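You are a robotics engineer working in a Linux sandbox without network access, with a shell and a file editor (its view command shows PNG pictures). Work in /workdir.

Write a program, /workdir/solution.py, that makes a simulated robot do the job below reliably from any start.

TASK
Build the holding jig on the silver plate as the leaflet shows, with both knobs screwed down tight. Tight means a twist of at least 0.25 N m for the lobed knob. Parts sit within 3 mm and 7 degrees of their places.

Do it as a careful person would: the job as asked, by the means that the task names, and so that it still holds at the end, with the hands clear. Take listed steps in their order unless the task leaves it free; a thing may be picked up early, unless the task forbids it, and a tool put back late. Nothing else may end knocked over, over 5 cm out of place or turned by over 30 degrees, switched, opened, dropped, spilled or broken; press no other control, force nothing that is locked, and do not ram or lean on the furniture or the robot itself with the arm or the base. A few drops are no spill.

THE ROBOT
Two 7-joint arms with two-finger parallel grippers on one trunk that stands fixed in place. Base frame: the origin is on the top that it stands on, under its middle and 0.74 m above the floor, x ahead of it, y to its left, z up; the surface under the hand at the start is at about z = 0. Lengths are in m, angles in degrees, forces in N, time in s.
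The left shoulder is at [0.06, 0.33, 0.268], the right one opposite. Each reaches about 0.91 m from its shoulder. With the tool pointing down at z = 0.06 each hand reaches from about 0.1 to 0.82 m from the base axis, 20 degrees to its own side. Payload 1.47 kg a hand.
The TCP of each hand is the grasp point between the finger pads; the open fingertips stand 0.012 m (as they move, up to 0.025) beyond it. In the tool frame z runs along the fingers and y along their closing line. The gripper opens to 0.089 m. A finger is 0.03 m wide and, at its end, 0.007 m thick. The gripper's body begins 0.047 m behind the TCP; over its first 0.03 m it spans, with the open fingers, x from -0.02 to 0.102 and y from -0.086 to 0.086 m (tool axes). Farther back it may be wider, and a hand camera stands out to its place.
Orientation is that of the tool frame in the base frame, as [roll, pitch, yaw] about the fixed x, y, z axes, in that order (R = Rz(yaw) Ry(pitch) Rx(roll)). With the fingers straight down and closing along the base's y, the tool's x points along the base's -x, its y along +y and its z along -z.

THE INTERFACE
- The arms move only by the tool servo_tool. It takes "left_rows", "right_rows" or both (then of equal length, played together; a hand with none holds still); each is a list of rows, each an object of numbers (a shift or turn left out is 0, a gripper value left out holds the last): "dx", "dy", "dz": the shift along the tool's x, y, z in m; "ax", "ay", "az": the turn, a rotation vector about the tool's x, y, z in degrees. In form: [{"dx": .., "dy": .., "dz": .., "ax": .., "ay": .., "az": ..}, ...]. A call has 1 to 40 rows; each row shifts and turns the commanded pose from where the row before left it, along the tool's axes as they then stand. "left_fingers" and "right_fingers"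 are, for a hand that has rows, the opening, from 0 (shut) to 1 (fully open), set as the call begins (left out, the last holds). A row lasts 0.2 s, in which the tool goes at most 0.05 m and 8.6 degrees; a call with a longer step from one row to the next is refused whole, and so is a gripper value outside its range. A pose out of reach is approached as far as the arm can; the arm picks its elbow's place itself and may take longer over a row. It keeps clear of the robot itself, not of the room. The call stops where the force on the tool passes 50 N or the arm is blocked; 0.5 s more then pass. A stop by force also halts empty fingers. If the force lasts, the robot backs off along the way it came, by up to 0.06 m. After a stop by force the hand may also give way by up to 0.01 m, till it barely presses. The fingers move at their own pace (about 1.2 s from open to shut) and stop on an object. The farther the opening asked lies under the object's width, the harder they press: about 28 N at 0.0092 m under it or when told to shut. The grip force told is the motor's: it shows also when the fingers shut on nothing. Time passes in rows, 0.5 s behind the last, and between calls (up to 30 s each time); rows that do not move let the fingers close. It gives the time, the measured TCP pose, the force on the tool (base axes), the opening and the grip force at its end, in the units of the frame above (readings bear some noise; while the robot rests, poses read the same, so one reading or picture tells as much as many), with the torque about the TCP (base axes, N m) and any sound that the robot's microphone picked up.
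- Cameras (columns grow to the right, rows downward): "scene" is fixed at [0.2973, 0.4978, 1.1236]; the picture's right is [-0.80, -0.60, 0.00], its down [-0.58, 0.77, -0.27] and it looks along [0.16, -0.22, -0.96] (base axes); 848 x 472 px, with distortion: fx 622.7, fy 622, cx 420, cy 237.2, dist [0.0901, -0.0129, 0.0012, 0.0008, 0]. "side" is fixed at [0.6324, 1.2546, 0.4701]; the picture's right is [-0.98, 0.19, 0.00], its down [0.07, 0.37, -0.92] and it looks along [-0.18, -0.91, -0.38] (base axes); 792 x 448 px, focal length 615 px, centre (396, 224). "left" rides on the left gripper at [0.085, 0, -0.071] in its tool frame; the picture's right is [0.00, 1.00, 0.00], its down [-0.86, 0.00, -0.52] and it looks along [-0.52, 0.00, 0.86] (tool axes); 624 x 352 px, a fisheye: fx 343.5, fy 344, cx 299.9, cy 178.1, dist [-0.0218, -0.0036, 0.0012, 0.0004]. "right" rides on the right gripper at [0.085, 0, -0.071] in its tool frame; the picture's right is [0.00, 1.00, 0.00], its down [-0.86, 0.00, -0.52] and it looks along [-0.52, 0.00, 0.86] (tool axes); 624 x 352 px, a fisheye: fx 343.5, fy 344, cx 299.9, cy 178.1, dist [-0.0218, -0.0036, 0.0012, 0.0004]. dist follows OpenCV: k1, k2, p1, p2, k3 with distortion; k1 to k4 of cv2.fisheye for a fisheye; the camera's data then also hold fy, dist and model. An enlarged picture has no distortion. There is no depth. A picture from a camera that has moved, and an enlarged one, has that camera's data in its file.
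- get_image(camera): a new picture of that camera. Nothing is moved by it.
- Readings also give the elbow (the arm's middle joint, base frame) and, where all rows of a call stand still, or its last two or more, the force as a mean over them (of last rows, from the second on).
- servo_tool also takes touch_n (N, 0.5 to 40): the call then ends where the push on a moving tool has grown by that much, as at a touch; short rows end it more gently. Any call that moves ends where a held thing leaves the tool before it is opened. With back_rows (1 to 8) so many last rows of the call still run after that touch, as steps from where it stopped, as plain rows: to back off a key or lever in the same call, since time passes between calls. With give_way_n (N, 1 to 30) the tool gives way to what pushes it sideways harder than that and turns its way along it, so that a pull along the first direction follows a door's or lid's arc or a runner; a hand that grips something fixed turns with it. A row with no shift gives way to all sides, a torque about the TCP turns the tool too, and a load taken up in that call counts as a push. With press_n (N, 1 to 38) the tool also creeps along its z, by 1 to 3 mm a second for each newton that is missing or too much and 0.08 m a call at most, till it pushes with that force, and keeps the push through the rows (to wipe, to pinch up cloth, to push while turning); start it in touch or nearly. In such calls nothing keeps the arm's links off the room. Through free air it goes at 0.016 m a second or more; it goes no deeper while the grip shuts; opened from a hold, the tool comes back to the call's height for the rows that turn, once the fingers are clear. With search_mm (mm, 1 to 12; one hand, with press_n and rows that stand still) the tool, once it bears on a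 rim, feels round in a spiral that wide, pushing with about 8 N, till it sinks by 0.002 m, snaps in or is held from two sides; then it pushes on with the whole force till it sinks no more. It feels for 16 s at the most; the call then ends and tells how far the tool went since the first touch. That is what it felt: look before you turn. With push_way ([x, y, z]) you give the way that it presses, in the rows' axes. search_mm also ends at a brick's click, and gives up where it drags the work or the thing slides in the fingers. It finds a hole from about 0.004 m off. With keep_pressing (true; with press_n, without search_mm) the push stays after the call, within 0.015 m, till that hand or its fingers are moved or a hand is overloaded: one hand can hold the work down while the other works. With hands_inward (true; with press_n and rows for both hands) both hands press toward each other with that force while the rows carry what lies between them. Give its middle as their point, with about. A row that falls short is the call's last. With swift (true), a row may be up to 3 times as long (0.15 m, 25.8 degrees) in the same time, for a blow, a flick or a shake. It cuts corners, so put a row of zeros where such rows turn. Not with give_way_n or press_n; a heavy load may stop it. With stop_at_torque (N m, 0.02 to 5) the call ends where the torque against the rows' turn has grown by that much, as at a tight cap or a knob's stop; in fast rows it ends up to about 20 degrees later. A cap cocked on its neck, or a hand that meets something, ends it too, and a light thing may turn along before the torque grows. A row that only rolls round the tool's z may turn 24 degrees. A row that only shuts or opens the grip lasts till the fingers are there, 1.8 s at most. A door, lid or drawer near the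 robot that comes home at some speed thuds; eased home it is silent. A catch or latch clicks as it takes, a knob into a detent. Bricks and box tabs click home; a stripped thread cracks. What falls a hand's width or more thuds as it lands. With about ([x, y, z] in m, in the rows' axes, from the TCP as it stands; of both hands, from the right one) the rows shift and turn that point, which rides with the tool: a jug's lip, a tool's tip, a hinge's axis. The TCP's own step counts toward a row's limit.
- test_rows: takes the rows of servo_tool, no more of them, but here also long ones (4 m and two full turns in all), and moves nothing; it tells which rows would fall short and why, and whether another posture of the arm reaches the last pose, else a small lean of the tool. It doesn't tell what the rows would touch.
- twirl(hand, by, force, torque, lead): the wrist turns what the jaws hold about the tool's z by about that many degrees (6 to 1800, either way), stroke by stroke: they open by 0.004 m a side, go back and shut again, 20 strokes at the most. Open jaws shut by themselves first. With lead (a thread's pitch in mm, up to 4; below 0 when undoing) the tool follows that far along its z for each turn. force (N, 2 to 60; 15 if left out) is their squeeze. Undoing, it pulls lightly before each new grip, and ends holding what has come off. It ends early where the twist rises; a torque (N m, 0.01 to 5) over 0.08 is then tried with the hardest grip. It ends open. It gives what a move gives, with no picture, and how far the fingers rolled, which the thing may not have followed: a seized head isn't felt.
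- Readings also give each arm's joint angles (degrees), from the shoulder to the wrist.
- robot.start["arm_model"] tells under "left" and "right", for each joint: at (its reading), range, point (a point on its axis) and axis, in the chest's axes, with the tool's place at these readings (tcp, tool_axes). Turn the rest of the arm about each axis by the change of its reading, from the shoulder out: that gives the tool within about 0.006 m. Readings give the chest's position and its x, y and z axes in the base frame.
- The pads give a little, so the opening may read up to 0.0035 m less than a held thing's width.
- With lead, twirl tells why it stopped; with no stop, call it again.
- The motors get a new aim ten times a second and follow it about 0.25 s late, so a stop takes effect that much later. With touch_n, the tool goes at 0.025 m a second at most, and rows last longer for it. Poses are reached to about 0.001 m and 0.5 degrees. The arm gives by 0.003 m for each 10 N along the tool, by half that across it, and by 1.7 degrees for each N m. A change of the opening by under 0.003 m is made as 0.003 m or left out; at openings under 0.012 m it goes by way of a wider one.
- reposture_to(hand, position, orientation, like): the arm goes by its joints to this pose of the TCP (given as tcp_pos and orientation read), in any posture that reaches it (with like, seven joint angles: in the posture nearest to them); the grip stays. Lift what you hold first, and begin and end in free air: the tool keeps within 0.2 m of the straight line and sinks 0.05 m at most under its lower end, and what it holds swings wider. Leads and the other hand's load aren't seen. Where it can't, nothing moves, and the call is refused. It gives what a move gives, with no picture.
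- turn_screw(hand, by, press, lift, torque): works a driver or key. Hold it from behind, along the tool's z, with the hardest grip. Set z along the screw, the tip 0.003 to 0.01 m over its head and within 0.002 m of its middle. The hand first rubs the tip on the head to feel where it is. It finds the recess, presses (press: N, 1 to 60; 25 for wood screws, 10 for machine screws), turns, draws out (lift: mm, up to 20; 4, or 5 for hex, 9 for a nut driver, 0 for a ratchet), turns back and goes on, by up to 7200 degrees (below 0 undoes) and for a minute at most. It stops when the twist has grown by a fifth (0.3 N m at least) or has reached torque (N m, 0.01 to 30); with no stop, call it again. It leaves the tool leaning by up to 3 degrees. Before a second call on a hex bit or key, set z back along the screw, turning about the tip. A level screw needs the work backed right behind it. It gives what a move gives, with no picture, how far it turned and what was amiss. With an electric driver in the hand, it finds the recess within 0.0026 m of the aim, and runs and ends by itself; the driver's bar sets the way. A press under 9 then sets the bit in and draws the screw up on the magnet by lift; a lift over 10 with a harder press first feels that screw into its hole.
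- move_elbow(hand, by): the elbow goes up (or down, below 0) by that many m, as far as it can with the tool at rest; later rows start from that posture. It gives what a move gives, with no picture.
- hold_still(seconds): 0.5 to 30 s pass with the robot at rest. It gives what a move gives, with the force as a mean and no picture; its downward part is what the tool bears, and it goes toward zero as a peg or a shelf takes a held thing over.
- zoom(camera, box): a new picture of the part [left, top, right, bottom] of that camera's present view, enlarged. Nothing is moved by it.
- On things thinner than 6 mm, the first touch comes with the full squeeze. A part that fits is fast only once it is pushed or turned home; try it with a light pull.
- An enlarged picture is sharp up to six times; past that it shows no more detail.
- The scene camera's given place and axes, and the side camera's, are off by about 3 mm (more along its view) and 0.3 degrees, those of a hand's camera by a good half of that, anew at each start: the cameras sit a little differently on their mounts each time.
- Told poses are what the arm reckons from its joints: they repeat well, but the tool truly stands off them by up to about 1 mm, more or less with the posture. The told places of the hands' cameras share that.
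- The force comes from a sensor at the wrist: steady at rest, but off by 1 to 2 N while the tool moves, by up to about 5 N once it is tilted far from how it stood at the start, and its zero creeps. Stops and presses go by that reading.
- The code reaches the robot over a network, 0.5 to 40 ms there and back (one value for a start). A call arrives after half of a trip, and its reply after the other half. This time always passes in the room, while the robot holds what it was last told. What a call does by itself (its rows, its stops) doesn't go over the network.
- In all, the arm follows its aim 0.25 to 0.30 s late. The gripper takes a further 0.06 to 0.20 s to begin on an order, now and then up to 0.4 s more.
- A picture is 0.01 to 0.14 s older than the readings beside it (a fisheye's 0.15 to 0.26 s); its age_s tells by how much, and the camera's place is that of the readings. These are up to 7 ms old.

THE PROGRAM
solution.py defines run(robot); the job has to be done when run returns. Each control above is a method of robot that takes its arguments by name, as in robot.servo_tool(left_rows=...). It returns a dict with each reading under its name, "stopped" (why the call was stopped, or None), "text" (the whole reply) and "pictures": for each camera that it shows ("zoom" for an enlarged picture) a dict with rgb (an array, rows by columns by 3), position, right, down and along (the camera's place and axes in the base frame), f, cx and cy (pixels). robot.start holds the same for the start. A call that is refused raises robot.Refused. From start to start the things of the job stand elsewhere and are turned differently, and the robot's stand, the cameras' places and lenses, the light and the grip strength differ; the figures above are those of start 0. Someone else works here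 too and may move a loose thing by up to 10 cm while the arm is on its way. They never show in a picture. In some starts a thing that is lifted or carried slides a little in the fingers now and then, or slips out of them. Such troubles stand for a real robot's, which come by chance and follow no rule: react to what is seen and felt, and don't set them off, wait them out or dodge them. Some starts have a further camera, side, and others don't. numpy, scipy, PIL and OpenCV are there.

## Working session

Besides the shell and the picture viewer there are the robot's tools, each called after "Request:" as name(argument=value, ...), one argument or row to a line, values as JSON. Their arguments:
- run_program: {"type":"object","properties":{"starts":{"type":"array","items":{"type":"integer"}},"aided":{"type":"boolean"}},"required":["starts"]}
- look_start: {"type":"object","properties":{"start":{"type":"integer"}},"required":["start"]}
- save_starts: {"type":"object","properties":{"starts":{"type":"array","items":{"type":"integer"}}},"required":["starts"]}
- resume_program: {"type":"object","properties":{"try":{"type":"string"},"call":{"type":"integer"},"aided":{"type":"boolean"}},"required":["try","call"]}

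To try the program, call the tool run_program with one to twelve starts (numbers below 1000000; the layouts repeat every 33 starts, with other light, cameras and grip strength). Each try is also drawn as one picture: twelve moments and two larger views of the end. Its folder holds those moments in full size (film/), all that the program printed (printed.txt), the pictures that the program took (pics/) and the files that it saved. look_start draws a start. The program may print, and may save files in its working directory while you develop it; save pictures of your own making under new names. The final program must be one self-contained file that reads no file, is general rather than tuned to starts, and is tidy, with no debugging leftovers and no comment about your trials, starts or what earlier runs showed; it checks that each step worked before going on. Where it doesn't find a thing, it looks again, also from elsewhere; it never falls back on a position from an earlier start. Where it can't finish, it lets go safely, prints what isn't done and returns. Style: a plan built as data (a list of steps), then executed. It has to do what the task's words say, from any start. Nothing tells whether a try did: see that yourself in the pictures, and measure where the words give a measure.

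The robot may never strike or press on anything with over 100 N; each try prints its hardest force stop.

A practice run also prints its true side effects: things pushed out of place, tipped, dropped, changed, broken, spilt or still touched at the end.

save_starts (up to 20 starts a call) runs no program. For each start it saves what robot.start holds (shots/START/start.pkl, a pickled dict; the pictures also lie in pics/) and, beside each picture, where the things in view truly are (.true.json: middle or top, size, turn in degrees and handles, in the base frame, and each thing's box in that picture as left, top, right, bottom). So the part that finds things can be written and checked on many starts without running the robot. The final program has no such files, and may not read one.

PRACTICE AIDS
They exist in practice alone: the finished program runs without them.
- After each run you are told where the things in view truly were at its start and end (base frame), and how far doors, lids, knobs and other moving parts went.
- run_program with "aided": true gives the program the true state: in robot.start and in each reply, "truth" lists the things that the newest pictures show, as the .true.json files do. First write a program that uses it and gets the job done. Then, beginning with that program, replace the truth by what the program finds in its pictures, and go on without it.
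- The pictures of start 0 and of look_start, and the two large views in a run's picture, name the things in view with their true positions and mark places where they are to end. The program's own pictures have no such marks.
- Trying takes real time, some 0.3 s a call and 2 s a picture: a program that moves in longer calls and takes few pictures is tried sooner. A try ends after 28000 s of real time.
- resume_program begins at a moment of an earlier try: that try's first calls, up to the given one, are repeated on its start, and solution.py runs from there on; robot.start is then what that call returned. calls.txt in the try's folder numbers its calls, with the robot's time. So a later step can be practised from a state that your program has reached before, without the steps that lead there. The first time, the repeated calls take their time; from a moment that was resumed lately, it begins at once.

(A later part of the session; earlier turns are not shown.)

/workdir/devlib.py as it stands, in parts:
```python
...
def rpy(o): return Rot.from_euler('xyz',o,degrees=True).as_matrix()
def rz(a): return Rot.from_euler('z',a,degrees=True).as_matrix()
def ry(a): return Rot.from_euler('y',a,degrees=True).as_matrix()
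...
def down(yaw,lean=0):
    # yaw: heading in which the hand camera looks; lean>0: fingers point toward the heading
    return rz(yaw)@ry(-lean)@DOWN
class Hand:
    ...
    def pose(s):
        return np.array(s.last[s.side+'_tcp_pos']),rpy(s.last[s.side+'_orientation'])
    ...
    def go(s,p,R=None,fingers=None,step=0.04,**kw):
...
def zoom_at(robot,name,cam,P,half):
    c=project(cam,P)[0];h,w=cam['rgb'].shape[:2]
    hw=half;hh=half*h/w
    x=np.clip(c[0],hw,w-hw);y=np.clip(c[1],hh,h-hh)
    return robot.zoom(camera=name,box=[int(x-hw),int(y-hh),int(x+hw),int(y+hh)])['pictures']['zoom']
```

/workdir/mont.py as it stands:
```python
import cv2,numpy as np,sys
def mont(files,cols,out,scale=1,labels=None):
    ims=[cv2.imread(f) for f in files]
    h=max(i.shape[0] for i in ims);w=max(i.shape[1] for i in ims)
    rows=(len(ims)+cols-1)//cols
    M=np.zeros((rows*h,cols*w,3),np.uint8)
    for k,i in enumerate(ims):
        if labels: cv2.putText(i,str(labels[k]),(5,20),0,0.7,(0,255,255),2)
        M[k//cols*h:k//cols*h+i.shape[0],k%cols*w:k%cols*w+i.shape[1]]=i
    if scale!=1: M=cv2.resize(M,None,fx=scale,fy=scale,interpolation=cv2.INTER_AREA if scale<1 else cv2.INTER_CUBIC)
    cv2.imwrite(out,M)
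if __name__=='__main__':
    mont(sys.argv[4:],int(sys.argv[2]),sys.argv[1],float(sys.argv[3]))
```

```bash
cd /workdir; d=$(ls -d runs/* | tail -1); cat $d/printed.txt | cut -c1-600; ls $d/pics | grep png; cat $d/calls.txt
```

```text
go [ 0.25 -0.25  0.35] err mm [-1.   0.7  0. ] deg 0.1 [28.3, -53.4, -2.8, 137.5, -2.1, 95.8, -153.6] t 2.5
t: 2.5
left_tcp_pos: [0.4085, 0.4895, 0.3229]
left_orientation: [179.9, 0.1, -180.0]
left_force: [-0.2, 0.1, 0.3]
left_moment: [-0.01, -0.02, 0.0]
left_finger_gap: 0.0888
left_finger_force: 0.0
left_joint angles: [-49.1, -20.2, 20.5, 120.2, 7.0, 78.7, 148.9]
left_elbow: [0.038, 0.2761, 0.56]
right_tcp_pos: [0.249, -0.2493, 0.35]
right_orientation: [179.9, 0.0, 180.0]
right_force: [0.2, 0.0, 0.0]
right_moment: [-0.01, 0.03, 0.01]
right_finger_gap: 0.0888
right_finger_force: 0.1
right_joint angles: [28.3, -53.4, -2.8, 137.5, -2.1, 95.8, -153.6]
right_elbow: [-0.1188, -0.4292, 0.485]
right joints allow a turn about the tool's z of: [230.0, -140.0]
chest position: [-0.0, -0.0002, 0.268]
chest axes: [[1.0, -0.0001, 0.0], [0.0001, 1.0, 0.0], [0.0, 0.0, 1.0]] [] 1.2941937446594238
go [0.45 0.56 0.3 ] err mm [0.4 0.2 0.1] deg 0.24 [-115.7, -24.3, 72.3, 109.6, 23.7, 79.3, 175.1] t 4.5
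t: 4.5
left_tcp_pos: [0.4504, 0.5602, 0.3001]
left_orientation: [-179.8, -0.1, -135.1]
left_force: [-0.3, -0.5, 0.3]
left_moment: [0.08, -0.04, 0.0]
left_finger_gap: 0.0888
left_finger_force: 0.0
left_joint angles: [-115.7, -24.3, 72.3, 109.6, 23.7, 79.3, 175.1]
left_elbow: [0.151, 0.2559, 0.5418]
right_tcp_pos: [0.2496, -0.2502, 0.35]
right_orientation: [-180.0, 0.0, 180.0]
right_force: [0.3, -0.2, -0.1]
right_moment: [0.02, 0.03, 0.0]
right_finger_gap: 0.0888
right_finger_force: 0.0
right_joint angles: [28.3, -53.4, -2.8, 137.5, -2.3, 95.8, -153.6]
right_elbow: [-0.1181, -0.429, 0.4849]
left joints allow a turn about the tool's z of: [360.0, -30.0]
chest position: [-0.0, -0.0002, 0.268]
chest axes: [[1.0, 0.0, 0.0], [0.0, 1.0, 0.0], [0.0, 0.0, 1.0]] [] 2.2286429405212402
go [0.42 0.62 0.15] err mm [ 0.  -0.3  0.2] deg 0.36 [-142.6, -66.8, 81.2, 120.0, 65.4, 85.5, 175.6] t 6.9
grip 0.0888 0.1
grip 0.0449 0.1
grip 0.0216 0.0
grip 0.0 22.4
grip 0.0888 0.1
go [0.42 0.62 0.15] err mm [ 0.1  0.  -0.2] deg 0.24 [-140.9, -53.6, 86.2, 121.1, 56.5, 75.0, 90.3] t 23.6
taken 16.568849802017212
go [0.454 0.338 0.25 ] err mm [ 0.5 -1.3 -0.5] deg 0.36 [-91.5, -60.3, 63.3, 124.7, 50.9, 91.9, 91.0] t 25.8
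{'position': array([0.3935, 0.3968, 0.3198]), 'right': array([0.706 , 0.7082, 0.005 ]), 'down': array([ 0.6046, -0.6064,  0.5165]), 'along': array([ 0.3688, -0.3616, -0.8563]), 'f': 964.5, 'cx': 314.8, 'cy': 599.5, 'age_s': 0.226}
{'position': array([0.3935, 0.3968, 0.3198]), 'right': array([0.706 , 0.7082, 0.005 ]), 'down': array([ 0.6046, -0.6064,  0.5165]), 'along': array([ 0.3688, -0.3616, -0.8563]), 'f': 343.5, 'cx': 299.9, 'cy': 178.1, 'fy': 344.0, 'dist': array([-0.0218, -0.0036,  0.0012,  0.0004]), 'model': 'fisheye', 'age_s': 0.226}
{'stopped': None, 'text': 'left hand would fall short: row 10, 11 (row 10: joint 1 at its end (1 is at the shoulder); short by 0.02 m and 3.0 degrees; no clear posture reaches the last pose from here; it does with the tool turned by [9.0, -29.0, 0.0] degrees about the base axes)', 'left hand would fall short': 'row 10, 11 (row 10: joint 1 at its end (1 is at the shoulder); short by 0.02 m and 3.0 degrees; no clear posture reaches the last pose from here; it does with the tool turned by [9.0, -29.0, 0.0] degrees about the base axes)', 'truth': [{'name': 'jig plate', 'centre': [0.454, 0.338, 0.0
000_left.png
000_right.png
000_scene.png
000_side.png
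006_zoom.png
009_zoom.png
011_zoom.png
013_zoom.png
017_zoom.png
018_left.png
019_scene.png
021_left.png
022_zoom.png
1 2.5 s servo_tool
2 4.5 s servo_tool
3 6.9 s servo_tool
4 9.6 s servo_tool
5 9.6 s zoom
6 12.4 s servo_tool
7 12.4 s zoom
8 14.7 s servo_tool
9 14.7 s zoom
10 17.3 s servo_tool
11 17.3 s zoom
12 20.4 s servo_tool
13 23.6 s servo_tool
14 23.6 s zoom
15 23.6 s get_image
16 23.6 s get_image
17 25.8 s servo_tool
18 25.8 s get_image
19 25.8 s zoom
20 25.8 s test_rows
```

```bash
cd /workdir; d=runs/003_start0/pics; python3 mont.py v/a.png 2 1 $d/006_zoom.png $d/011_zoom.png $d/013_zoom.png $d/017_zoom.png $d/021_left.png $d/022_zoom.png
```

```text
(no output)
```

View /workdir/v/a.png

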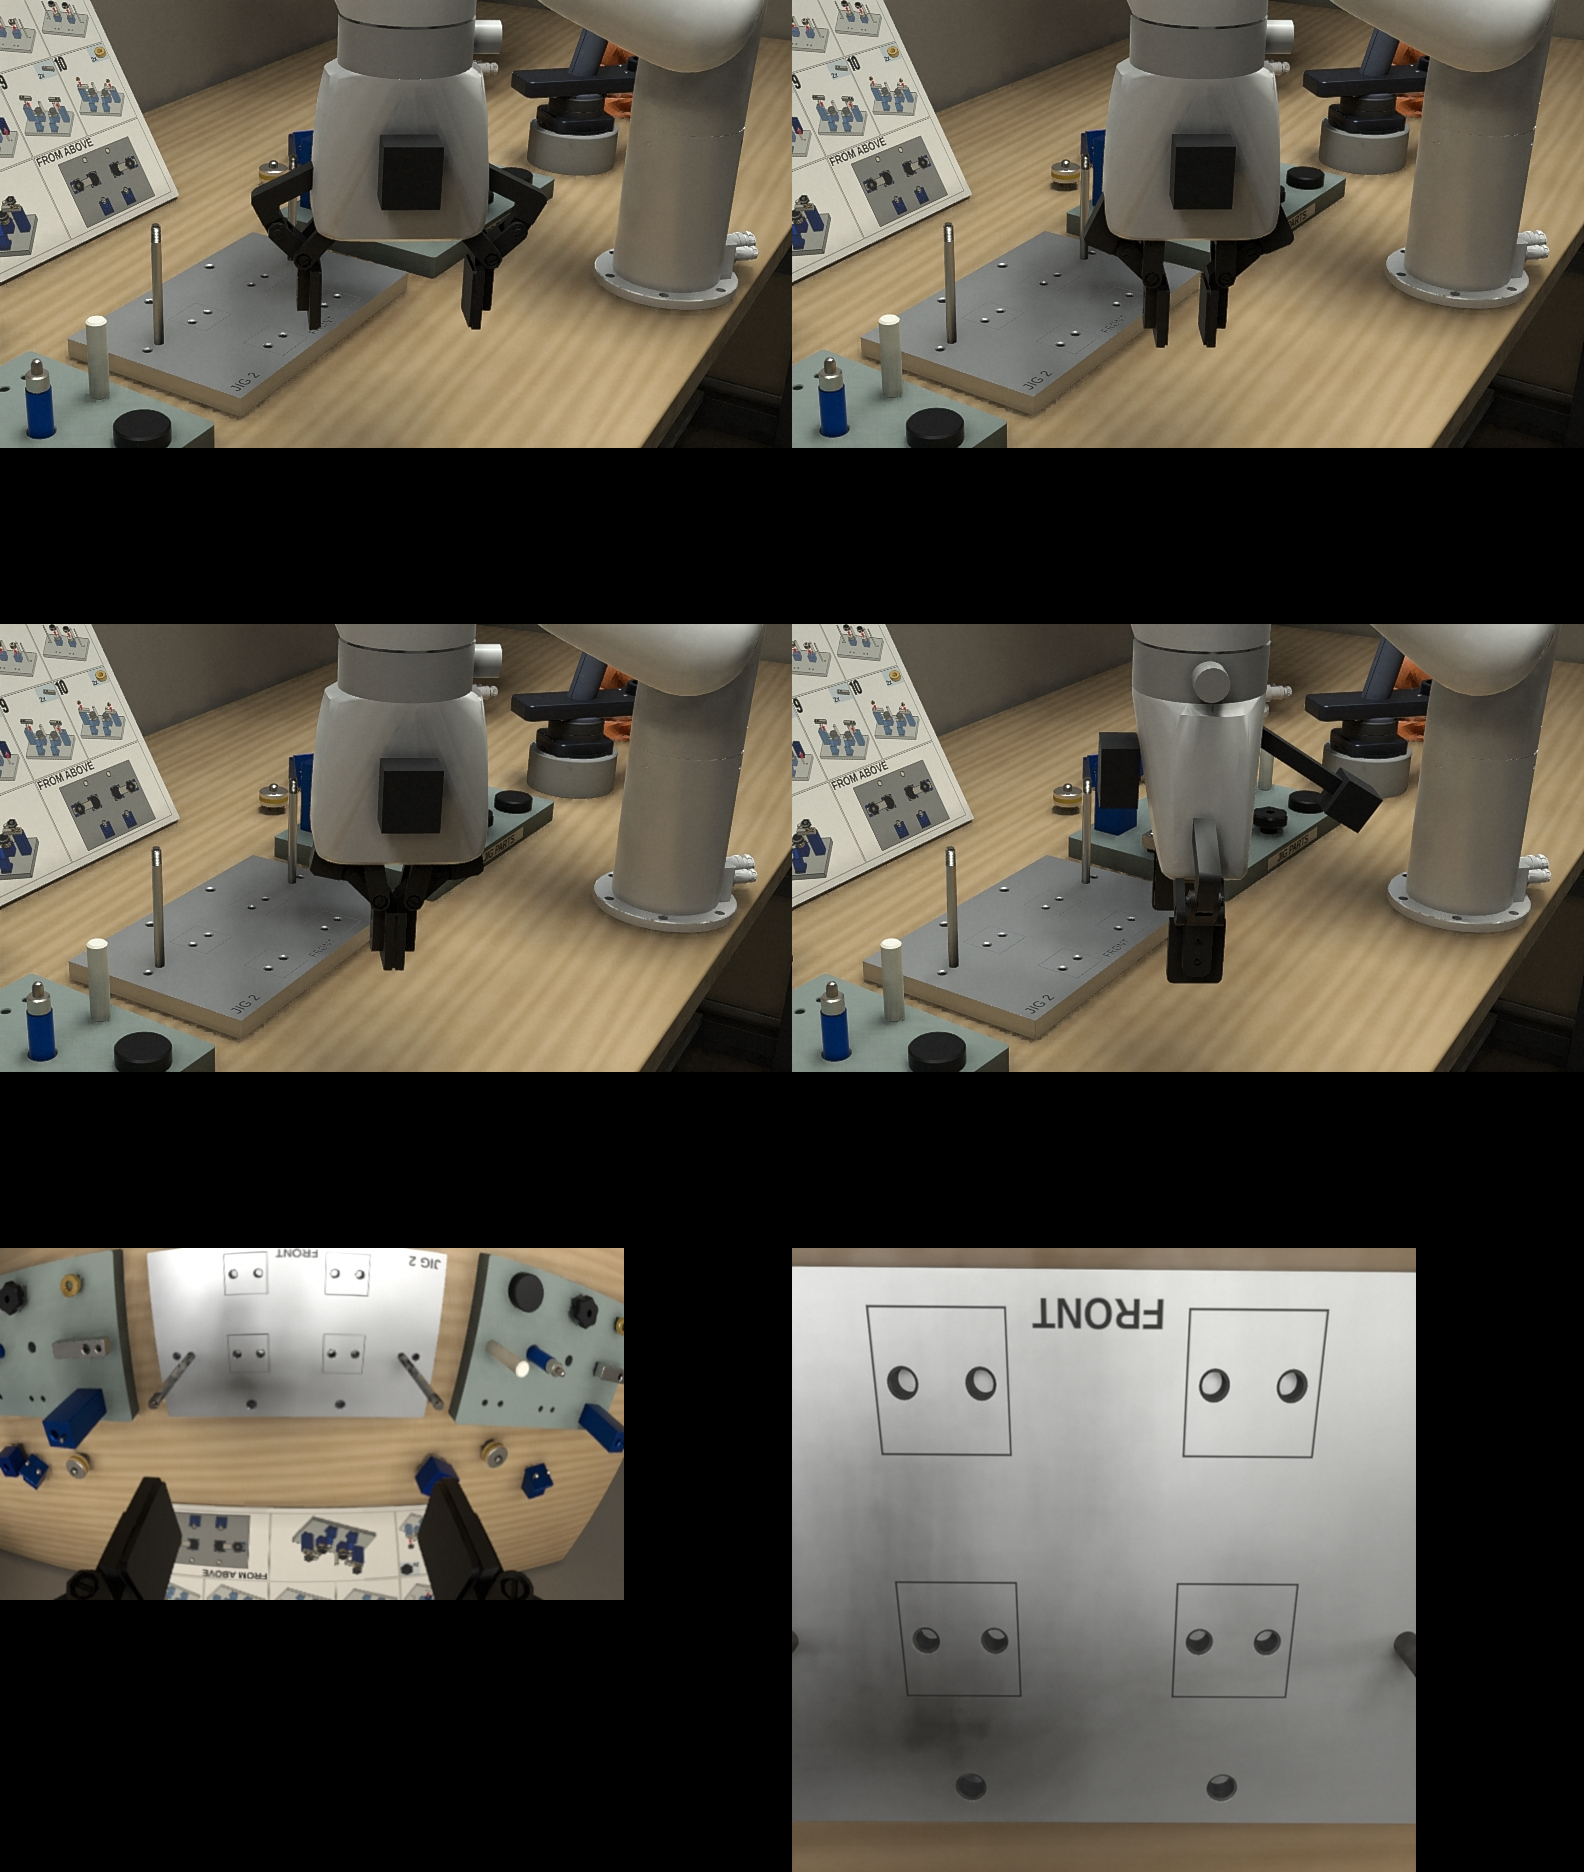

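```bash
cd /workdir; cat > k0.py <<'E'
import pickle,numpy as np
from scipy.spatial.transform import Rotation as Rot
np.set_printoptions(precision=4,suppress=True)
for st in (0,7):
  s=pickle.load(open(f'shots/{st}/start.pkl','rb'))
  for side in('left','right'):
    m=s['arm_model'][side]
    R=np.eye(3);t=np.zeros(3)
    print(side)
    for a,p,q in zip(m['axis'],m['point'],m['at']):
        a=np.array(a);p=np.array(p)
        print(R@a,R@p+t)
        Q=Rot.from_rotvec(a/np.linalg.norm(a)*np.radians(-q)).as_matrix()
        t=R@(p-Q@p)+t;R=R@Q
    print('tcp',R@m['tcp']+t);print(R@np.array(m['tool_axes']).T)
E
python3 k0.py; python3 - <<'E'
import pickle,numpy as np
for i in range(20):
    s=pickle.load(open(f'/workdir/shots/{i}/start.pkl','rb'))
    p=s['pictures']
    print(i,p['scene']['position'],p['scene']['along'],p['scene']['f'],p['scene']['rgb'].shape[:2],p['scene'].get('model'),'|',p['left']['f'],p['left']['rgb'].shape[:2],p['left'].get('model'),(p['left']['position']-s['left_tcp_pos']).round(4),p['left']['along'],s['left_joint angles'][6], p['side']['position'])
E
```

```text
left
[ 0.  0. -1.] [0.06 0.33 0.  ]
[0. 1. 0.] [0.06 0.33 0.  ]
[ 0.0001 -0.     -1.    ] [0.06  0.33  0.293]
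[-0.0001  1.      0.    ] [0.1125 0.33   0.293 ]
[-0.      0.0001 -1.    ] [0.035  0.3299 0.6355]
[-0.0001  1.      0.0001] [0.035  0.3299 0.6355]
[ 0.      0.0002 -1.    ] [-0.041   0.3299  0.7325]
tcp [-0.0411  0.3299  0.8823]
[[-1.      0.0002 -0.    ]
 [-0.0002 -1.     -0.0002]
 [-0.     -0.0002  1.    ]]
right
[0. 0. 1.] [ 0.06 -0.33  0.  ]
[-0.  1.  0.] [ 0.06 -0.33  0.  ]
[-0.  0.  1.] [ 0.06   -0.33    0.2931]
[-0.0001  1.     -0.    ] [ 0.1125 -0.33    0.293 ]
[-0.0001 -0.      1.    ] [ 0.035  -0.33    0.6355]
[-0.  1. -0.] [ 0.035  -0.33    0.6355]
[-0.0001 -0.      1.    ] [-0.041  -0.33    0.7325]
tcp [-0.041  -0.3301  0.8823]
[[-1.      0.0001 -0.0001]
 [-0.0001 -1.     -0.    ]
 [-0.0001 -0.      1.    ]]
left
[ 0.  0. -1.] [0.06 0.33 0.  ]
[-0.  1.  0.] [0.06 0.33 0.  ]
[ 0.     -0.0001 -1.    ] [0.06   0.33   0.2931]
[-0.  1.  0.] [0.1125 0.33   0.293 ]
[ 0. -0. -1.] [0.035  0.33   0.6355]
[-0.      1.0001  0.    ] [0.035  0.33   0.6355]
[ 0. -0. -1.] [-0.041   0.33    0.7325]
tcp [-0.0409  0.3301  0.8823]
[[-1. -0. -0.]
 [ 0. -1.  0.]
 [-0.  0.  1.]]
right
[0. 0. 1.] [ 0.06 -0.33  0.  ]
[0. 1. 0.] [ 0.06 -0.33  0.  ]
[-0.0001 -0.      1.    ] [ 0.06   -0.3299  0.2931]
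[0.0001 1.     0.    ] [ 0.1125 -0.33    0.2931]
[-0.0001  0.      1.    ] [ 0.035  -0.33    0.6356]
[ 0.0001  1.     -0.    ] [ 0.035  -0.33    0.6356]
[-0.0001  0.0001  1.    ] [-0.0411 -0.33    0.7326]
tcp [-0.0411 -0.33    0.8824]
[[-1.      0.     -0.0001]
 [-0.     -1.      0.0001]
 [-0.0001  0.0001  1.    ]]
0 [0.2973 0.4978 1.1236] [ 0.1635 -0.2179 -0.9622] 622.7 (472, 848) radial | 343.5 (352, 624) fisheye [-0.0854  0.0003  0.0698] [ 5.185e-01  7.000e-04 -8.551e-01] 148.9 [0.6324 1.2546 0.4701]
1 [0.1643 0.4062 1.0796] [ 0.2823 -0.1096 -0.9531] 622.7 (472, 848) radial | 343.5 (352, 624) fisheye [-0.0849 -0.0003  0.0703] [ 5.158e-01 -5.000e-04 -8.567e-01] 140.5 [0.8608 1.1456 0.4497]
2 [0.4329 0.5366 1.1427] [ 0.0524 -0.1953 -0.9793] 601.7 (472, 848) radial | 343.5 (352, 624) fisheye [-0.0851  0.0006  0.0703] [ 0.5152  0.001  -0.8571] 150.6 [0.8302 1.2378 0.3365]
3 [0.4296 0.6382 1.1047] [ 0.0342 -0.277  -0.9603] 571.6 (472, 848) radial | 343.5 (352, 624) fisheye [-0.0856 -0.0003  0.0705] [ 0.5179  0.0011 -0.8555] 142.0 [0.522  1.2949 0.3391]
4 [0.301  0.4906 1.1022] [ 0.0957 -0.2074 -0.9736] 622.7 (472, 848) radial | 343.5 (352, 624) fisheye [-0.0854 -0.0001  0.0705] [ 0.5171 -0.002  -0.8559] 145.9 [0.3964 1.2398 0.372 ]
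5 [0.381  0.5823 1.1139] [-0.0122 -0.2097 -0.9777] 533.0 (472, 848) radial | 343.5 (352, 624) fisheye [-0.0849 -0.0002  0.0702] [ 5.169e-01 -2.000e-04 -8.560e-01] 140.1 [0.9601 1.1051 0.4578]
6 [0.259  0.4731 1.1288] [ 0.1904 -0.1714 -0.9666] 622.7 (472, 848) radial | 343.5 (352, 624) fisheye [-0.0849 -0.0004  0.0705] [ 0.5162  0.0016 -0.8564] 147.0 [0.8547 1.1717 0.4436]
7 [0.4207 0.6471 1.1283] [-0.0444 -0.2263 -0.973 ] 497.5 (472, 848) radial | 343.5 (352, 624) fisheye [-0.0854  0.0003  0.0703] [ 0.5164 -0.0009 -0.8564] 139.6 [0.7002 1.2777 0.5302]
8 [0.3561 0.1002 1.0857] [ 0.0185  0.1766 -0.9841] 551.6 (472, 848) radial | 343.5 (352, 624) fisheye [-0.0845 -0.0004  0.0704] [ 5.147e-01 -6.000e-04 -8.574e-01] 147.9 [0.6687 1.1984 0.3806]
9 [0.3603 0.5464 1.1012] [ 0.0817 -0.2162 -0.9729] 622.7 (472, 848) radial | 343.5 (352, 624) fisheye [-0.0855  0.0004  0.0702] [ 5.167e-01 -6.000e-04 -8.562e-01] 149.2 [0.9396 1.5022 0.5246]
10 [0.6446 0.1852 1.0994] [-0.2285  0.1368 -0.9639] 622.7 (472, 848) radial | 343.5 (352, 624) fisheye [-0.0854  0.      0.0703] [ 0.5165  0.     -0.8563] 155.4 [0.4578 1.2623 0.4261]
11 [0.3331 0.648  1.0675] [ 0.1514 -0.2952 -0.9434] 622.7 (472, 848) radial | 343.5 (352, 624) fisheye [-0.0855 -0.0001  0.0706] [ 5.173e-01  2.000e-04 -8.558e-01] 139.9 [0.6871 1.2316 0.3663]
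12 [0.3722 0.4527 1.1203] [ 0.0667 -0.1284 -0.9895] 621.6 (472, 848) radial | 343.5 (352, 624) fisheye [-0.0847  0.0004  0.0703] [ 0.5172 -0.0013 -0.8559] 155.5 [0.696  1.2079 0.508 ]
13 [0.4586 0.3002 1.1423] [-0.0186  0.0222 -0.9996] 404.7 (472, 848) radial | 343.5 (352, 624) fisheye [-0.0846 -0.0001  0.0702] [ 5.173e-01  2.000e-04 -8.558e-01] 152.4 [0.6935 1.2316 0.4971]
14 [0.4    0.6216 1.1077] [ 0.0381 -0.2693 -0.9623] 604.7 (472, 848) radial | 343.5 (352, 624) fisheye [-0.0845  0.0004  0.0701] [ 0.5185  0.0017 -0.8551] 145.0 [0.8926 1.1689 0.3627]
15 [0.4002 0.6455 1.0819] [ 0.0356 -0.2803 -0.9593] 571.3 (472, 848) radial | 343.5 (352, 624) fisheye [-0.0847 -0.0003  0.0704] [ 0.5154 -0.0037 -0.8569] 145.7 [0.9767 1.4115 0.6809]
16 [0.2049 0.2249 1.0988] [ 0.217   0.0543 -0.9747] 466.5 (472, 848) radial | 343.5 (352, 624) fisheye [-0.0852  0.0002  0.0702] [ 5.186e-01  4.000e-04 -8.550e-01] 144.0 [1.0062 1.0922 0.4108]
17 [0.4325 0.6517 1.0824] [ 0.0539 -0.292  -0.9549] 622.7 (472, 848) radial | 343.5 (352, 624) fisheye [-0.0848  0.      0.0702] [ 5.165e-01 -8.000e-04 -8.563e-01] 140.2 [0.9225 1.0964 0.4854]
18 [0.1999 0.4058 1.1195] [ 0.279  -0.1102 -0.9539] 622.7 (472, 848) radial | 343.5 (352, 624) fisheye [-0.0847 -0.0001  0.0702] [ 0.5188 -0.0027 -0.8549] 137.7 [0.5412 1.6452 0.4251]
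19 [0.4391 0.4466 1.1363] [ 0.0563 -0.0948 -0.9939] 595.4 (472, 848) radial | 343.5 (352, 624) fisheye [-0.0846 -0.0004  0.0703] [ 0.5167  0.0013 -0.8561] 146.4 [0.794  1.1604 0.5596]
```

```bash
cd /workdir; cat >> devlib.py <<'E'
UP=np.hypot(.293,.0525);FO=np.hypot(.3425,.0775);AU=np.arctan2(.0525,.293);AF=np.arctan2(.0775,.3425)
def ik(p,R,side='left'):
    S=np.array([.06,.33 if side=='left' else -.33,.268]);sg=-1 if side=='left' else 1
    z=R[:,2];P=p-0.2468*z
    u=np.r_[(P-S)[:2],0];u-=z*(u@z);u/=np.linalg.norm(u)
    for i in range(20):
        W=P-0.076*u-S
        d=np.linalg.norm(W);reach=d;d=min(d,UP+FO-1e-6)
        az=np.arctan2(W[1],W[0]);rho=np.hypot(W[0],W[1])
        tw=np.arctan2(rho,W[2])
        a=np.arccos(np.clip((UP**2+d*d-FO**2)/(2*UP*d),-1,1));b=np.arccos(np.clip((FO**2+d*d-UP**2)/(2*FO*d),-1,1))
        q2=tw-a-AU;t=tw+b+AF;q4=t-q2
        f=np.array([np.sin(t)*np.cos(az),np.sin(t)*np.sin(az),np.cos(t)])
        a6=np.cross(f,z);a6/=np.linalg.norm(a6)
        un=-np.cross(a6,z)
        u=u+un;u/=np.linalg.norm(u)
    n=np.array([-np.sin(az),np.cos(az),0])
    q5=np.arctan2(np.cross(n,a6)@f,n@a6);q6=np.arccos(f@z)
    q7=np.arctan2(np.cross(a6,-R[:,1])@z,a6@-R[:,1])
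    return np.degrees([sg*az,q2,0,q4,sg*q5,q6,sg*q7]),reach
def fk(q,side='left'):
    sg=-1 if side=='left' else 1
    R=np.eye(3);p=np.array([.06,.33 if side=='left' else -.33,.268])
    R=rz(sg*q[0])@ry(q[1])@rz(sg*q[2]);p=p+R@[.0525,0,.293];R=R@ry(q[3])
    p=p+R@[-.0775,0,.3425];R=R@rz(sg*q[4])@ry(q[5]);p=p+R@[-.076,0,.2468]
    return p,R@rz(sg*q[6])@np.diag([-1,-1,1.])
CAM=np.array([0.085,0,-0.071]);ALONG=np.array([-0.517,0,0.856])
def repo(H,p,R):
    q,reach=ik(np.array(p,float),R,H.side)
    o=Rot.from_matrix(R).as_euler('xyz',degrees=True)
    t0=time.time();t=H.last['t']
    H.last=H.r.reposture_to(hand=H.side,position=[float(x) for x in p],orientation=[float(x) for x in o],like=[float(x) for x in q])
    a,A=H.pose()
    print('repo',q.round(0),round(reach,3),H.last[H.side+'_joint angles'],'err',((a-p)*1e3).round(1),np.degrees(Rot.from_matrix(R.T@A).magnitude()).round(2),'dt',round(H.last['t']-t,1),round(time.time()-t0,1),H.last['stopped'])
def viewpose(P,heading,dist,lean=0):
    R=down(heading,lean);return np.array(P)-R@(CAM+ALONG*dist),R
def shot(H,P,half=None,name=None):
    cam=dict(H.r.start['pictures'][H.side]);s=H.r.start
    R0=rpy(s[H.side+'_orientation']);p0=np.array(s[H.side+'_tcp_pos']);p,R=H.pose()
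    for k in('right','down','along'):cam[k]=R@R0.T@cam[k]
    cam['position']=p+R@R0.T@(cam['position']-p0)
    z=H.r.get_image(camera=H.side)['pictures'][H.side] if half is None else zoom_at(H.r,H.side,cam,P,half)
    z=dict(z);z['tcp']=p;z['R']=R;z['name']=name;z['q']=H.last[H.side+'_joint angles'];z['gap']=H.last[H.side+'_finger_gap']
    SHOTS.append(z);return z
SHOTS=[]
E
cat > t.py <<'E'
from devlib import *
for side in('left','right'):
  for p,R in [([.45,.33,.1],down(130)),([.78,.56,.09],down(200,-15)),([.13,.1,.04],down(100)),([.45,.33,.05],down(-45,-55)),([.3,0,.05],down(-45,55))]:
    q,r=ik(np.array(p),R,side);a,A=fk(q,side);print(q.round(1),round(r,3),(a-p).round(4),abs(A-R).max().round(4))
print(fk([-49.1, -20.2, 20.5, 120.2, 7.0, 78.7, 148.9]))
E
python3 t.py
cat > exp.py <<'E'
def run(robot):
    L=Hand(robot,'left');Rr=Hand(robot,'right')
    T=robot.start['truth']
    Rr.go([0.25,-0.3,0.35])
    plate=np.array(T[0]['centre']);plate[2]=0.015
    for h in (45,90,135,180,225,270,315):
        repo(L,*viewpose(plate,h,0.33))
        shot(L,plate,190,'plate')
    tray=np.array([0.25,0.127,0.022])
    for h in (45,135,200):
        repo(L,*viewpose(tray,h,0.33))
        shot(L,tray,190,'tray')
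    pickle.dump(SHOTS,open('shots.pkl','wb'))
E
cat devlib.py exp.py > solution.py
```

```text
[ -0.   -2.9   0.  143.7  -0.   39.2 -50. ] 0.324 [0. 0. 0.] 0.0
[-17.6  57.4   0.   57.3  -0.8  50.3   2.9] 0.62 [ 0. -0. -0.] 0.0
[ 73.1 -20.9   0.  174.9   0.   26.1  -6.9] 0.165 [-0.  0.  0.] 0.0
[ 15.1  38.8   0.  101.2 -24.1  90.9 161.3] 0.504 [-0. -0. -0.] 0.0
[  57.8    4.1    0.   158.4 -162.9   38.    -6.2] 0.251 [ 0.  0. -0.] 0.0
[ 59.4  73.2   0.   23.1   0.   83.7 109.4] 0.695 [-0.0234 -0.0396 -0.0052] 0.0
[52.5 77.2  0.  23.1 -8.7 67.2 35. ] 1.017 [-0.224  -0.2922 -0.016 ] 0.0
[ 80.8  13.2   0.  136.1   0.   30.8 160.8] 0.36 [-0. -0.  0.] 0.0
[  45.    84.9    0.    23.1   56.3   79.8 -104.9] 0.672 [-0.0161 -0.0161  0.0021] 0.0
[ 76.7  29.    0.  119.6 -46.3  74.6 -27.4] 0.433 [-0. -0. -0.] 0.0
(array([0.40878849, 0.48963458, 0.32294632]), array([[-9.99997368e-01, -3.35741200e-04,  2.26983153e-03],
       [-3.29058236e-04,  9.99995612e-01,  2.94398821e-03],
       [-2.27080999e-03,  2.94323355e-03, -9.99993090e-01]]))
```

Request:
run_program(
  starts=[1,4,14,19],
  aided=true,
)

```text
start 1: the program ran to its end; ended at 27 s after 21 calls; force stops 0; side effects: none; picture: runs/004_start1/film.png
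truly, at the start (base frame, m): jig plate middle [0.454, 0.338, 0.06], turned -135.0 degrees; riser block middle [0.8, 0.45, 0.021], turned 41.0 degrees; load cell middle [0.677, 0.554, 0.029], turned -135.0 degrees; rest pad middle [0.564, 0.531, 0.029], turned -135.0 degrees; probe holder middle [0.695, 0.401, 0.017], turned 136.0 degrees; touch probe middle [0.632, 0.509, 0.041], turned -135.0 degrees; stop post middle [0.59, 0.467, 0.047], turned -135.0 degrees; clamp tower middle [0.779, 0.562, 0.057], turned -135.0 degrees; clamp arm middle [0.737, 0.614, 0.032], turned -135.0 degrees; brass washer middle [0.688, 0.655, 0.032], turned -135.0 degrees; riser block middle [0.349, 0.046, 0.021], turned -38.0 degrees; load cell middle [0.25, 0.127, 0.029], turned -135.0 degrees; rest pad middle [0.136, 0.104, 0.029], turned -135.0 degrees; probe holder middle [0.262, -0.025, 0.024], turned -179.0 degrees; touch probe middle [0.205, 0.082, 0.041], turned -135.0 degrees; stop post middle [0.163, 0.04, 0.047], turned -135.0 degrees
truly, at the end (base frame, m): jig plate middle [0.454, 0.338, 0.06], turned -135.0 degrees; riser block middle [0.8, 0.45, 0.021], turned 41.0 degrees; load cell middle [0.677, 0.554, 0.029], turned -135.0 degrees; rest pad middle [0.564, 0.531, 0.029], turned -135.0 degrees; probe holder middle [0.695, 0.401, 0.017], turned 136.0 degrees; touch probe middle [0.632, 0.509, 0.041], turned -135.0 degrees; stop post middle [0.59, 0.467, 0.047], turned -135.0 degrees; clamp tower middle [0.779, 0.562, 0.057], turned -135.0 degrees; clamp arm middle [0.737, 0.614, 0.032], turned -135.0 degrees; brass washer middle [0.688, 0.655, 0.032], turned -135.0 degrees; riser block middle [0.349, 0.046, 0.021], turned -38.0 degrees; load cell middle [0.25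, 0.127, 0.029], turned -135.0 degrees; rest pad middle [0.136, 0.104, 0.029], turned -135.0 degrees; probe holder middle [0.262, -0.025, 0.024], turned -179.0 degrees; touch probe middle [0.205, 0.082, 0.041], turned -135.0 degrees; stop post middle [0.163, 0.04, 0.047], turned -135.0 degrees
go [ 0.25 -0.3   0.35] err mm [ 1.   0.8 -0.4] deg 0.0 [26.6, -56.7, -8.6, 138.3, -7.2, 98.1, -159.1] t 3.4
repo [   9.  -26.    0.  142.   -0.   64. -126.] 0.333 [10.3, -25.6, -1.1, 141.8, -0.5, 64.0, -125.4] err [-0.1 -0.4  0. ] 0.17 dt 9.3 4.7 None
repo [ 11. -13.   0. 131.  -0.  62. -79.] 0.385 [10.6, -12.7, 0.5, 130.7, 0.2, 62.0, -78.9] err [ 0.  -0.4 -0.3] 0.17 dt 1.6 3.4 None
repo [  7.  -2.   0. 120.  -0.  62. -38.] 0.433 [5.8, -1.9, 0.7, 119.3, 0.2, 62.8, -38.8] err [0.3 0.4 0.3] 0.33 dt 1.6 2.5 None
repo [ -1.   2.   0. 115.  -0.  63.  -1.] 0.453 [1.9, 2.3, -3.0, 114.6, 0.1, 63.3, -1.0] err [ 0.4  0.3 -0.3] 0.22 dt 1.4 2.0 None
repo [ -9.  -2.   0. 119.   0.  63.  36.] 0.435 [-1.8, -1.6, -6.8, 119.0, -0.1, 62.7, 36.7] err [0.2 0.3 0.2] 0.25 dt 1.5 1.5 None
repo [-13. -12.   0. 130.  -0.  62.  77.] 0.388 [-13.0, -12.0, -0.3, 130.0, -0.2, 62.0, 77.0] err [ 0.1  0.1 -0.1] 0.25 dt 1.5 1.7 None
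repo [-12. -25.   0. 141.  -0.  64. 123.] 0.335 [-13.2, -25.3, 1.4, 141.5, 0.6, 63.5, 123.0] err [0.2 0.3 0.5] 0.3 dt 1.7 1.1 None
repo [ 64. -36.   0. 148.  -0.  68. -71.] 0.304 [64.3, -35.7, -0.2, 147.8, -0.4, 68.0, -70.9] err [ 0.1 -0.2 -0.4] 0.22 dt 4.5 7.2 None
repo [ 46. -21.   0. 137.  -0.  64.   1.] 0.357 [46.9, -20.5, -0.4, 136.6, -0.1, 64.0, 1.6] err [ 0.4 -0.5 -0.4] 0.1 dt 2.2 1.9 None
repo [ 33. -30.   0. 144.  -0.  66.  53.] 0.325 [29.6, -29.7, 2.5, 143.6, 1.6, 66.0, 51.2] err [0.3 0.2 0.3] 0.22 dt 1.7 1.7 None

start 4: the program ran to its end; ended at 28 s after 21 calls; force stops 0; side effects: none; picture: runs/004_start4/film.png
truly, at the start (base frame, m): jig plate middle [0.419, 0.303, 0.06], turned -135.0 degrees; riser block middle [0.7, 0.354, 0.021], turned 155.0 degrees; load cell middle [0.643, 0.506, 0.029], turned -136.0 degrees; rest pad middle [0.53, 0.486, 0.029], turned -136.0 degrees; probe holder middle [0.68, 0.451, 0.037], turned -136.0 degrees; touch probe middle [0.598, 0.463, 0.041], turned -136.0 degrees; stop post middle [0.555, 0.421, 0.047], turned -136.0 degrees; clamp tower middle [0.745, 0.513, 0.057], turned -136.0 degrees; clamp arm middle [0.705, 0.565, 0.032], turned -136.0 degrees; brass washer middle [0.657, 0.608, 0.032], turned -136.0 degrees; riser block middle [0.255, -0.059, 0.021], turned 55.0 degrees; load cell middle [0.214, 0.091, 0.029], turned -135.0 degrees; rest pad middle [0.101, 0.069, 0.029], turned -135.0 degrees; probe holder middle [0.28, -0.02, 0.024], turned -79.0 degrees; touch probe middle [0.17, 0.047, 0.041], turned -135.0 degrees; stop post middle [0.127, 0.004, 0.047], turned -135.0 degrees
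truly, at the end (base frame, m): jig plate middle [0.419, 0.303, 0.06], turned -135.0 degrees; riser block middle [0.7, 0.354, 0.021], turned 155.0 degrees; load cell middle [0.643, 0.506, 0.029], turned -136.0 degrees; rest pad middle [0.53, 0.486, 0.029], turned -136.0 degrees; probe holder middle [0.68, 0.451, 0.037], turned -136.0 degrees; touch probe middle [0.598, 0.463, 0.041], turned -136.0 degrees; stop post middle [0.555, 0.421, 0.047], turned -136.0 degrees; clamp tower middle [0.745, 0.513, 0.057], turned -136.0 degrees; clamp arm middle [0.705, 0.565, 0.032], turned -136.0 degrees; brass washer middle [0.657, 0.608, 0.032], turned -136.0 degrees; riser block middle [0.255, -0.059, 0.021], turned 55.0 degrees; load cell middle [0.214, 0.091, 0.029], turned -135.0 degrees; rest pad middle [0.101, 0.069, 0.029], turned -135.0 degrees; probe holder middle [0.28, -0.02, 0.024], turned -79.0 degrees; touch probe middle [0.17, 0.047, 0.041], turned -135.0 degrees; stop post middle [0.127, 0.004, 0.047], turned -135.0 degrees
go [ 0.25 -0.3   0.35] err mm [0.4 1.1 0.7] deg 0.1 [34.4, -58.0, -12.0, 138.0, -10.4, 99.2, -153.8] t 3.4
repo [  16.  -32.    0.  146.   -0.   65. -119.] 0.312 [17.6, -31.7, -1.1, 146.3, -0.7, 65.4, -118.2] err [-0.3  0.5 -0.4] 0.14 dt 9.2 10.0 None
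repo [ 17. -18.   0. 135.  -0.  62. -73.] 0.364 [16.7, -17.6, 0.9, 135.2, -0.1, 62.5, -72.3] err [ 0.2 -0.1  0.2] 0.36 dt 1.7 2.6 None
repo [ 12.  -8.   0. 125.  -0.  62. -33.] 0.408 [9.8, -7.3, 1.9, 125.3, 0.4, 62.2, -33.5] err [ 0.4  0.2 -0.1] 0.22 dt 1.6 2.6 None
repo [  3.  -4.   0. 122.  -0.  62.   3.] 0.423 [3.9, -4.2, -0.5, 121.9, 0.2, 62.4, 3.3] err [0.5 0.  0. ] 0.22 dt 1.5 1.9 None
repo [ -5.  -9.   0. 127.  -0.  62.  40.] 0.401 [-2.0, -9.1, -2.6, 127.1, -0.3, 61.9, 40.6] err [-0.1  0.6  0.2] 0.2 dt 1.7 1.6 None
repo [ -9. -20.   0. 137.  -0.  63.  81.] 0.353 [-8.9, -20.5, -0.5, 137.7, 0.1, 62.7, 80.6] err [-0.6  0.2  0.5] 0.28 dt 1.5 1.4 None
repo [ -6. -34.   0. 148.  -0.  66. 129.] 0.304 [-7.7, -34.2, 1.2, 147.9, 0.8, 66.2, 128.1] err [-0.3 -0.2  0. ] 0.17 dt 1.8 2.3 None
repo [ 64. -36.   0. 148.  -0.  68. -71.] 0.304 [63.7, -35.8, 0.3, 147.8, -0.1, 68.0, -70.9] err [-0.1  0.  -0.3] 0.33 dt 4.6 2.8 None
repo [ 46. -21.   0. 137.  -0.  64.   1.] 0.357 [46.3, -20.5, 0.2, 136.6, -0.1, 64.0, 1.7] err [ 0.4 -0.3 -0.4] 0.22 dt 2.3 2.4 None
repo [ 33. -30.   0. 144.  -0.  66.  53.] 0.325 [30.8, -29.4, 1.7, 143.4, 1.0, 66.2, 52.2] err [-0.  -0.2  0.3] 0.46 dt 1.7 1.5 None

start 14: the program ran to its end; ended at 27 s after 21 calls; force stops 0; side effects: none; picture: runs/004_start14/film.png
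truly, at the start (base frame, m): jig plate middle [0.454, 0.338, 0.06], turned -135.0 degrees; riser block middle [0.712, 0.373, 0.021], turned -127.0 degrees; load cell middle [0.685, 0.543, 0.029], turned -139.0 degrees; rest pad middle [0.571, 0.529, 0.029], turned -139.0 degrees; probe holder middle [0.719, 0.486, 0.037], turned -139.0 degrees; touch probe middle [0.638, 0.502, 0.041], turned -139.0 degrees; stop post middle [0.592, 0.462, 0.047], turned -139.0 degrees; clamp tower middle [0.788, 0.543, 0.057], turned -139.0 degrees; clamp arm middle [0.75, 0.598, 0.032], turned -139.0 degrees; brass washer middle [0.704, 0.643, 0.032], turned -139.0 degrees; riser block middle [0.197, -0.005, 0.032], turned -136.0 degrees; load cell middle [0.337, 0.033, 0.016], turned 37.0 degrees; rest pad middle [0.111, 0.091, 0.029], turned -136.0 degrees; probe holder middle [0.319, -0.062, 0.017], turned 103.0 degrees; touch probe middle [0.179, 0.067, 0.041], turned -136.0 degrees; stop post middle [0.136, 0.026, 0.047], turned -136.0 degrees
truly, at the end (base frame, m): jig plate middle [0.454, 0.338, 0.06], turned -135.0 degrees; riser block middle [0.712, 0.373, 0.021], turned -127.0 degrees; load cell middle [0.685, 0.543, 0.029], turned -139.0 degrees; rest pad middle [0.571, 0.529, 0.029], turned -139.0 degrees; probe holder middle [0.719, 0.486, 0.037], turned -139.0 degrees; touch probe middle [0.638, 0.502, 0.041], turned -139.0 degrees; stop post middle [0.592, 0.462, 0.047], turned -139.0 degrees; clamp tower middle [0.788, 0.543, 0.057], turned -139.0 degrees; clamp arm middle [0.75, 0.598, 0.032], turned -139.0 degrees; brass washer middle [0.704, 0.643, 0.032], turned -139.0 degrees; riser block middle [0.197, -0.005, 0.032], turned -136.0 degrees; load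 cell middle [0.337, 0.033, 0.016], turned 37.0 degrees; rest pad middle [0.111, 0.091, 0.029], turned -136.0 degrees; probe holder middle [0.319, -0.062, 0.017], turned 103.0 degrees; touch probe middle [0.179, 0.067, 0.041], turned -136.0 degrees; stop post middle [0.136, 0.026, 0.047], turned -136.0 degrees
go [ 0.25 -0.3   0.35] err mm [ 1.2 -0.4  0.3] deg 0.1 [27.1, -56.8, -8.9, 138.1, -7.5, 98.3, -158.9] t 3.3
repo [   9.  -26.    0.  142.   -0.   64. -126.] 0.333 [10.7, -25.8, -1.4, 142.0, -0.9, 63.7, -125.2] err [ 0.3 -0.2  0. ] 0.2 dt 9.3 5.1 None
repo [ 11. -13.   0. 131.  -0.  62. -79.] 0.385 [10.4, -13.0, 0.6, 130.9, 0.3, 61.8, -79.0] err [-0.1 -0.2  0.2] 0.28 dt 1.7 2.8 None
repo [  7.  -2.   0. 120.  -0.  62. -38.] 0.433 [5.6, -2.0, 0.8, 119.5, 0.3, 62.6, -38.8] err [-0.   0.4  0. ] 0.32 dt 1.5 1.6 None
repo [ -1.   2.   0. 115.  -0.  63.  -1.] 0.453 [1.8, 2.1, -2.8, 114.7, 0.2, 63.3, -0.9] err [-0.6  0.3 -0.2] 0.37 dt 1.5 3.0 None
repo [ -9.  -2.   0. 119.   0.  63.  36.] 0.435 [-2.0, -1.7, -6.7, 119.1, 0.1, 62.6, 36.3] err [-0.2  0.5 -0.1] 0.28 dt 1.4 1.6 None
repo [-13. -12.   0. 130.  -0.  62.  77.] 0.388 [-13.5, -12.0, 0.2, 130.0, -0.1, 62.0, 76.9] err [0.1 0.5 0. ] 0.28 dt 1.5 2.1 None
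repo [-12. -25.   0. 141.  -0.  64. 123.] 0.335 [-12.9, -25.4, 1.2, 141.6, 0.3, 63.6, 123.3] err [-0.7  0.1  0. ] 0.3 dt 1.7 2.0 None
repo [ 64. -36.   0. 148.  -0.  68. -71.] 0.304 [64.4, -35.7, -0.4, 147.7, -0.3, 68.1, -70.7] err [-0.1 -0.4 -0.2] 0.14 dt 4.5 4.0 None
repo [ 46. -21.   0. 137.  -0.  64.   1.] 0.357 [46.1, -20.5, 0.2, 136.5, 0.2, 64.1, 1.3] err [-0.1  0.2 -0.7] 0.25 dt 2.2 2.0 None
repo [ 33. -30.   0. 144.  -0.  66.  53.] 0.325 [30.9, -29.5, 1.6, 143.5, 1.0, 66.2, 51.8] err [-0.3  0.1  0.1] 0.22 dt 1.7 1.8 None

start 19: the program ran to its end; ended at 28 s after 21 calls; force stops 0; side effects: none; picture: runs/004_start19/film.png
truly, at the start (base frame, m): jig plate middle [0.454, 0.338, 0.06], turned -135.0 degrees; riser block middle [0.766, 0.412, 0.021], turned 122.0 degrees; load cell middle [0.699, 0.379, 0.016], turned 178.0 degrees; rest pad middle [0.56, 0.551, 0.029], turned -135.0 degrees; probe holder middle [0.804, 0.533, 0.017], turned -169.0 degrees; touch probe middle [0.628, 0.529, 0.041], turned -135.0 degrees; stop post middle [0.585, 0.487, 0.047], turned -135.0 degrees; clamp tower middle [0.775, 0.581, 0.057], turned -135.0 degrees; clamp arm middle [0.734, 0.633, 0.032], turned -135.0 degrees; brass washer middle [0.685, 0.675, 0.032], turned -135.0 degrees; riser block middle [0.195, 0.008, 0.032], turned -138.0 degrees; load cell middle [0.251, -0.063, 0.016], turned 72.0 degrees; rest pad middle [0.113, 0.107, 0.029], turned -138.0 degrees; probe holder middle [0.384, -0.003, 0.017], turned 77.0 degrees; touch probe middle [0.18, 0.081, 0.041], turned -138.0 degrees; stop post middle [0.135, 0.041, 0.047], turned -138.0 degrees
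truly, at the end (base frame, m): jig plate middle [0.454, 0.338, 0.06], turned -135.0 degrees; riser block middle [0.766, 0.412, 0.021], turned 122.0 degrees; load cell middle [0.699, 0.379, 0.016], turned 178.0 degrees; rest pad middle [0.56, 0.551, 0.029], turned -135.0 degrees; probe holder middle [0.804, 0.533, 0.017], turned -169.0 degrees; touch probe middle [0.628, 0.529, 0.041], turned -135.0 degrees; stop post middle [0.585, 0.487, 0.047], turned -135.0 degrees; clamp tower middle [0.775, 0.581, 0.057], turned -135.0 degrees; clamp arm middle [0.734, 0.633, 0.032], turned -135.0 degrees; brass washer middle [0.685, 0.675, 0.032], turned -135.0 degrees; riser block middle [0.195, 0.008, 0.032], turned -138.0 degrees; load cell middle [0.251, -0.063, 0.016], turned 72.0 degrees; rest pad middle [0.113, 0.107, 0.029], turned -138.0 degrees; probe holder middle [0.384, -0.003, 0.017], turned 77.0 degrees; touch probe middle [0.18, 0.081, 0.041], turned -138.0 degrees; stop post middle [0.135, 0.041, 0.047], turned -138.0 degrees
go [ 0.25 -0.3   0.35] err mm [0.6 0.2 0.2] deg 0.0 [35.3, -58.1, -12.6, 138.0, -10.9, 99.4, -153.2] t 3.4
repo [   9.  -26.    0.  142.   -0.   64. -126.] 0.333 [8.3, -25.8, 0.7, 142.0, 0.2, 63.8, -126.0] err [-0.2 -0.6 -0.2] 0.17 dt 9.5 5.8 None
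repo [ 11. -13.   0. 131.  -0.  62. -79.] 0.385 [10.9, -12.7, 0.1, 130.7, 0.3, 62.1, -79.0] err [-0.1 -0.3 -0.2] 0.24 dt 1.8 3.3 None
repo [  7.  -2.   0. 120.  -0.  62. -38.] 0.433 [6.2, -2.1, 0.4, 119.7, 0.0, 62.4, -38.4] err [-0.2  0.   0. ] 0.1 dt 1.6 2.0 None
repo [ -1.   2.   0. 115.  -0.  63.  -1.] 0.453 [2.2, 2.1, -3.2, 114.7, 0.2, 63.3, -1.1] err [-0.2  0.1  0.3] 0.1 dt 1.5 1.7 None
repo [ -9.  -2.   0. 119.   0.  63.  36.] 0.435 [-1.5, -1.7, -7.0, 119.2, -0.2, 62.4, 36.5] err [-0.4  0.2 -0.6] 0.1 dt 1.6 3.0 None
repo [-13. -12.   0. 130.  -0.  62.  77.] 0.388 [-12.6, -12.1, -0.9, 130.0, 0.1, 62.1, 76.5] err [-0.1 -0.   0.4] 0.2 dt 1.6 1.6 None
repo [-12. -25.   0. 141.  -0.  64. 123.] 0.335 [-12.9, -25.3, 1.0, 141.6, 0.7, 63.6, 122.8] err [-0.4 -0.   0.1] 0.22 dt 1.8 1.5 None
repo [ 64. -36.   0. 148.  -0.  68. -71.] 0.304 [64.3, -36.0, -0.5, 147.9, -0.1, 68.1, -71.1] err [ 0.   0.4 -0.1] 0.2 dt 4.6 5.1 None
repo [ 46. -21.   0. 137.  -0.  64.   1.] 0.357 [44.9, -20.7, 1.5, 136.7, 0.5, 63.9, 1.1] err [-0.2 -0.1 -0.6] 0.1 dt 2.2 1.3 None
repo [ 33. -30.   0. 144.  -0.  66.  53.] 0.325 [30.3, -29.5, 2.1, 143.4, 1.1, 66.2, 51.9] err [-0.1  0.3  0.2] 0.3 dt 1.9 1.5 None
```

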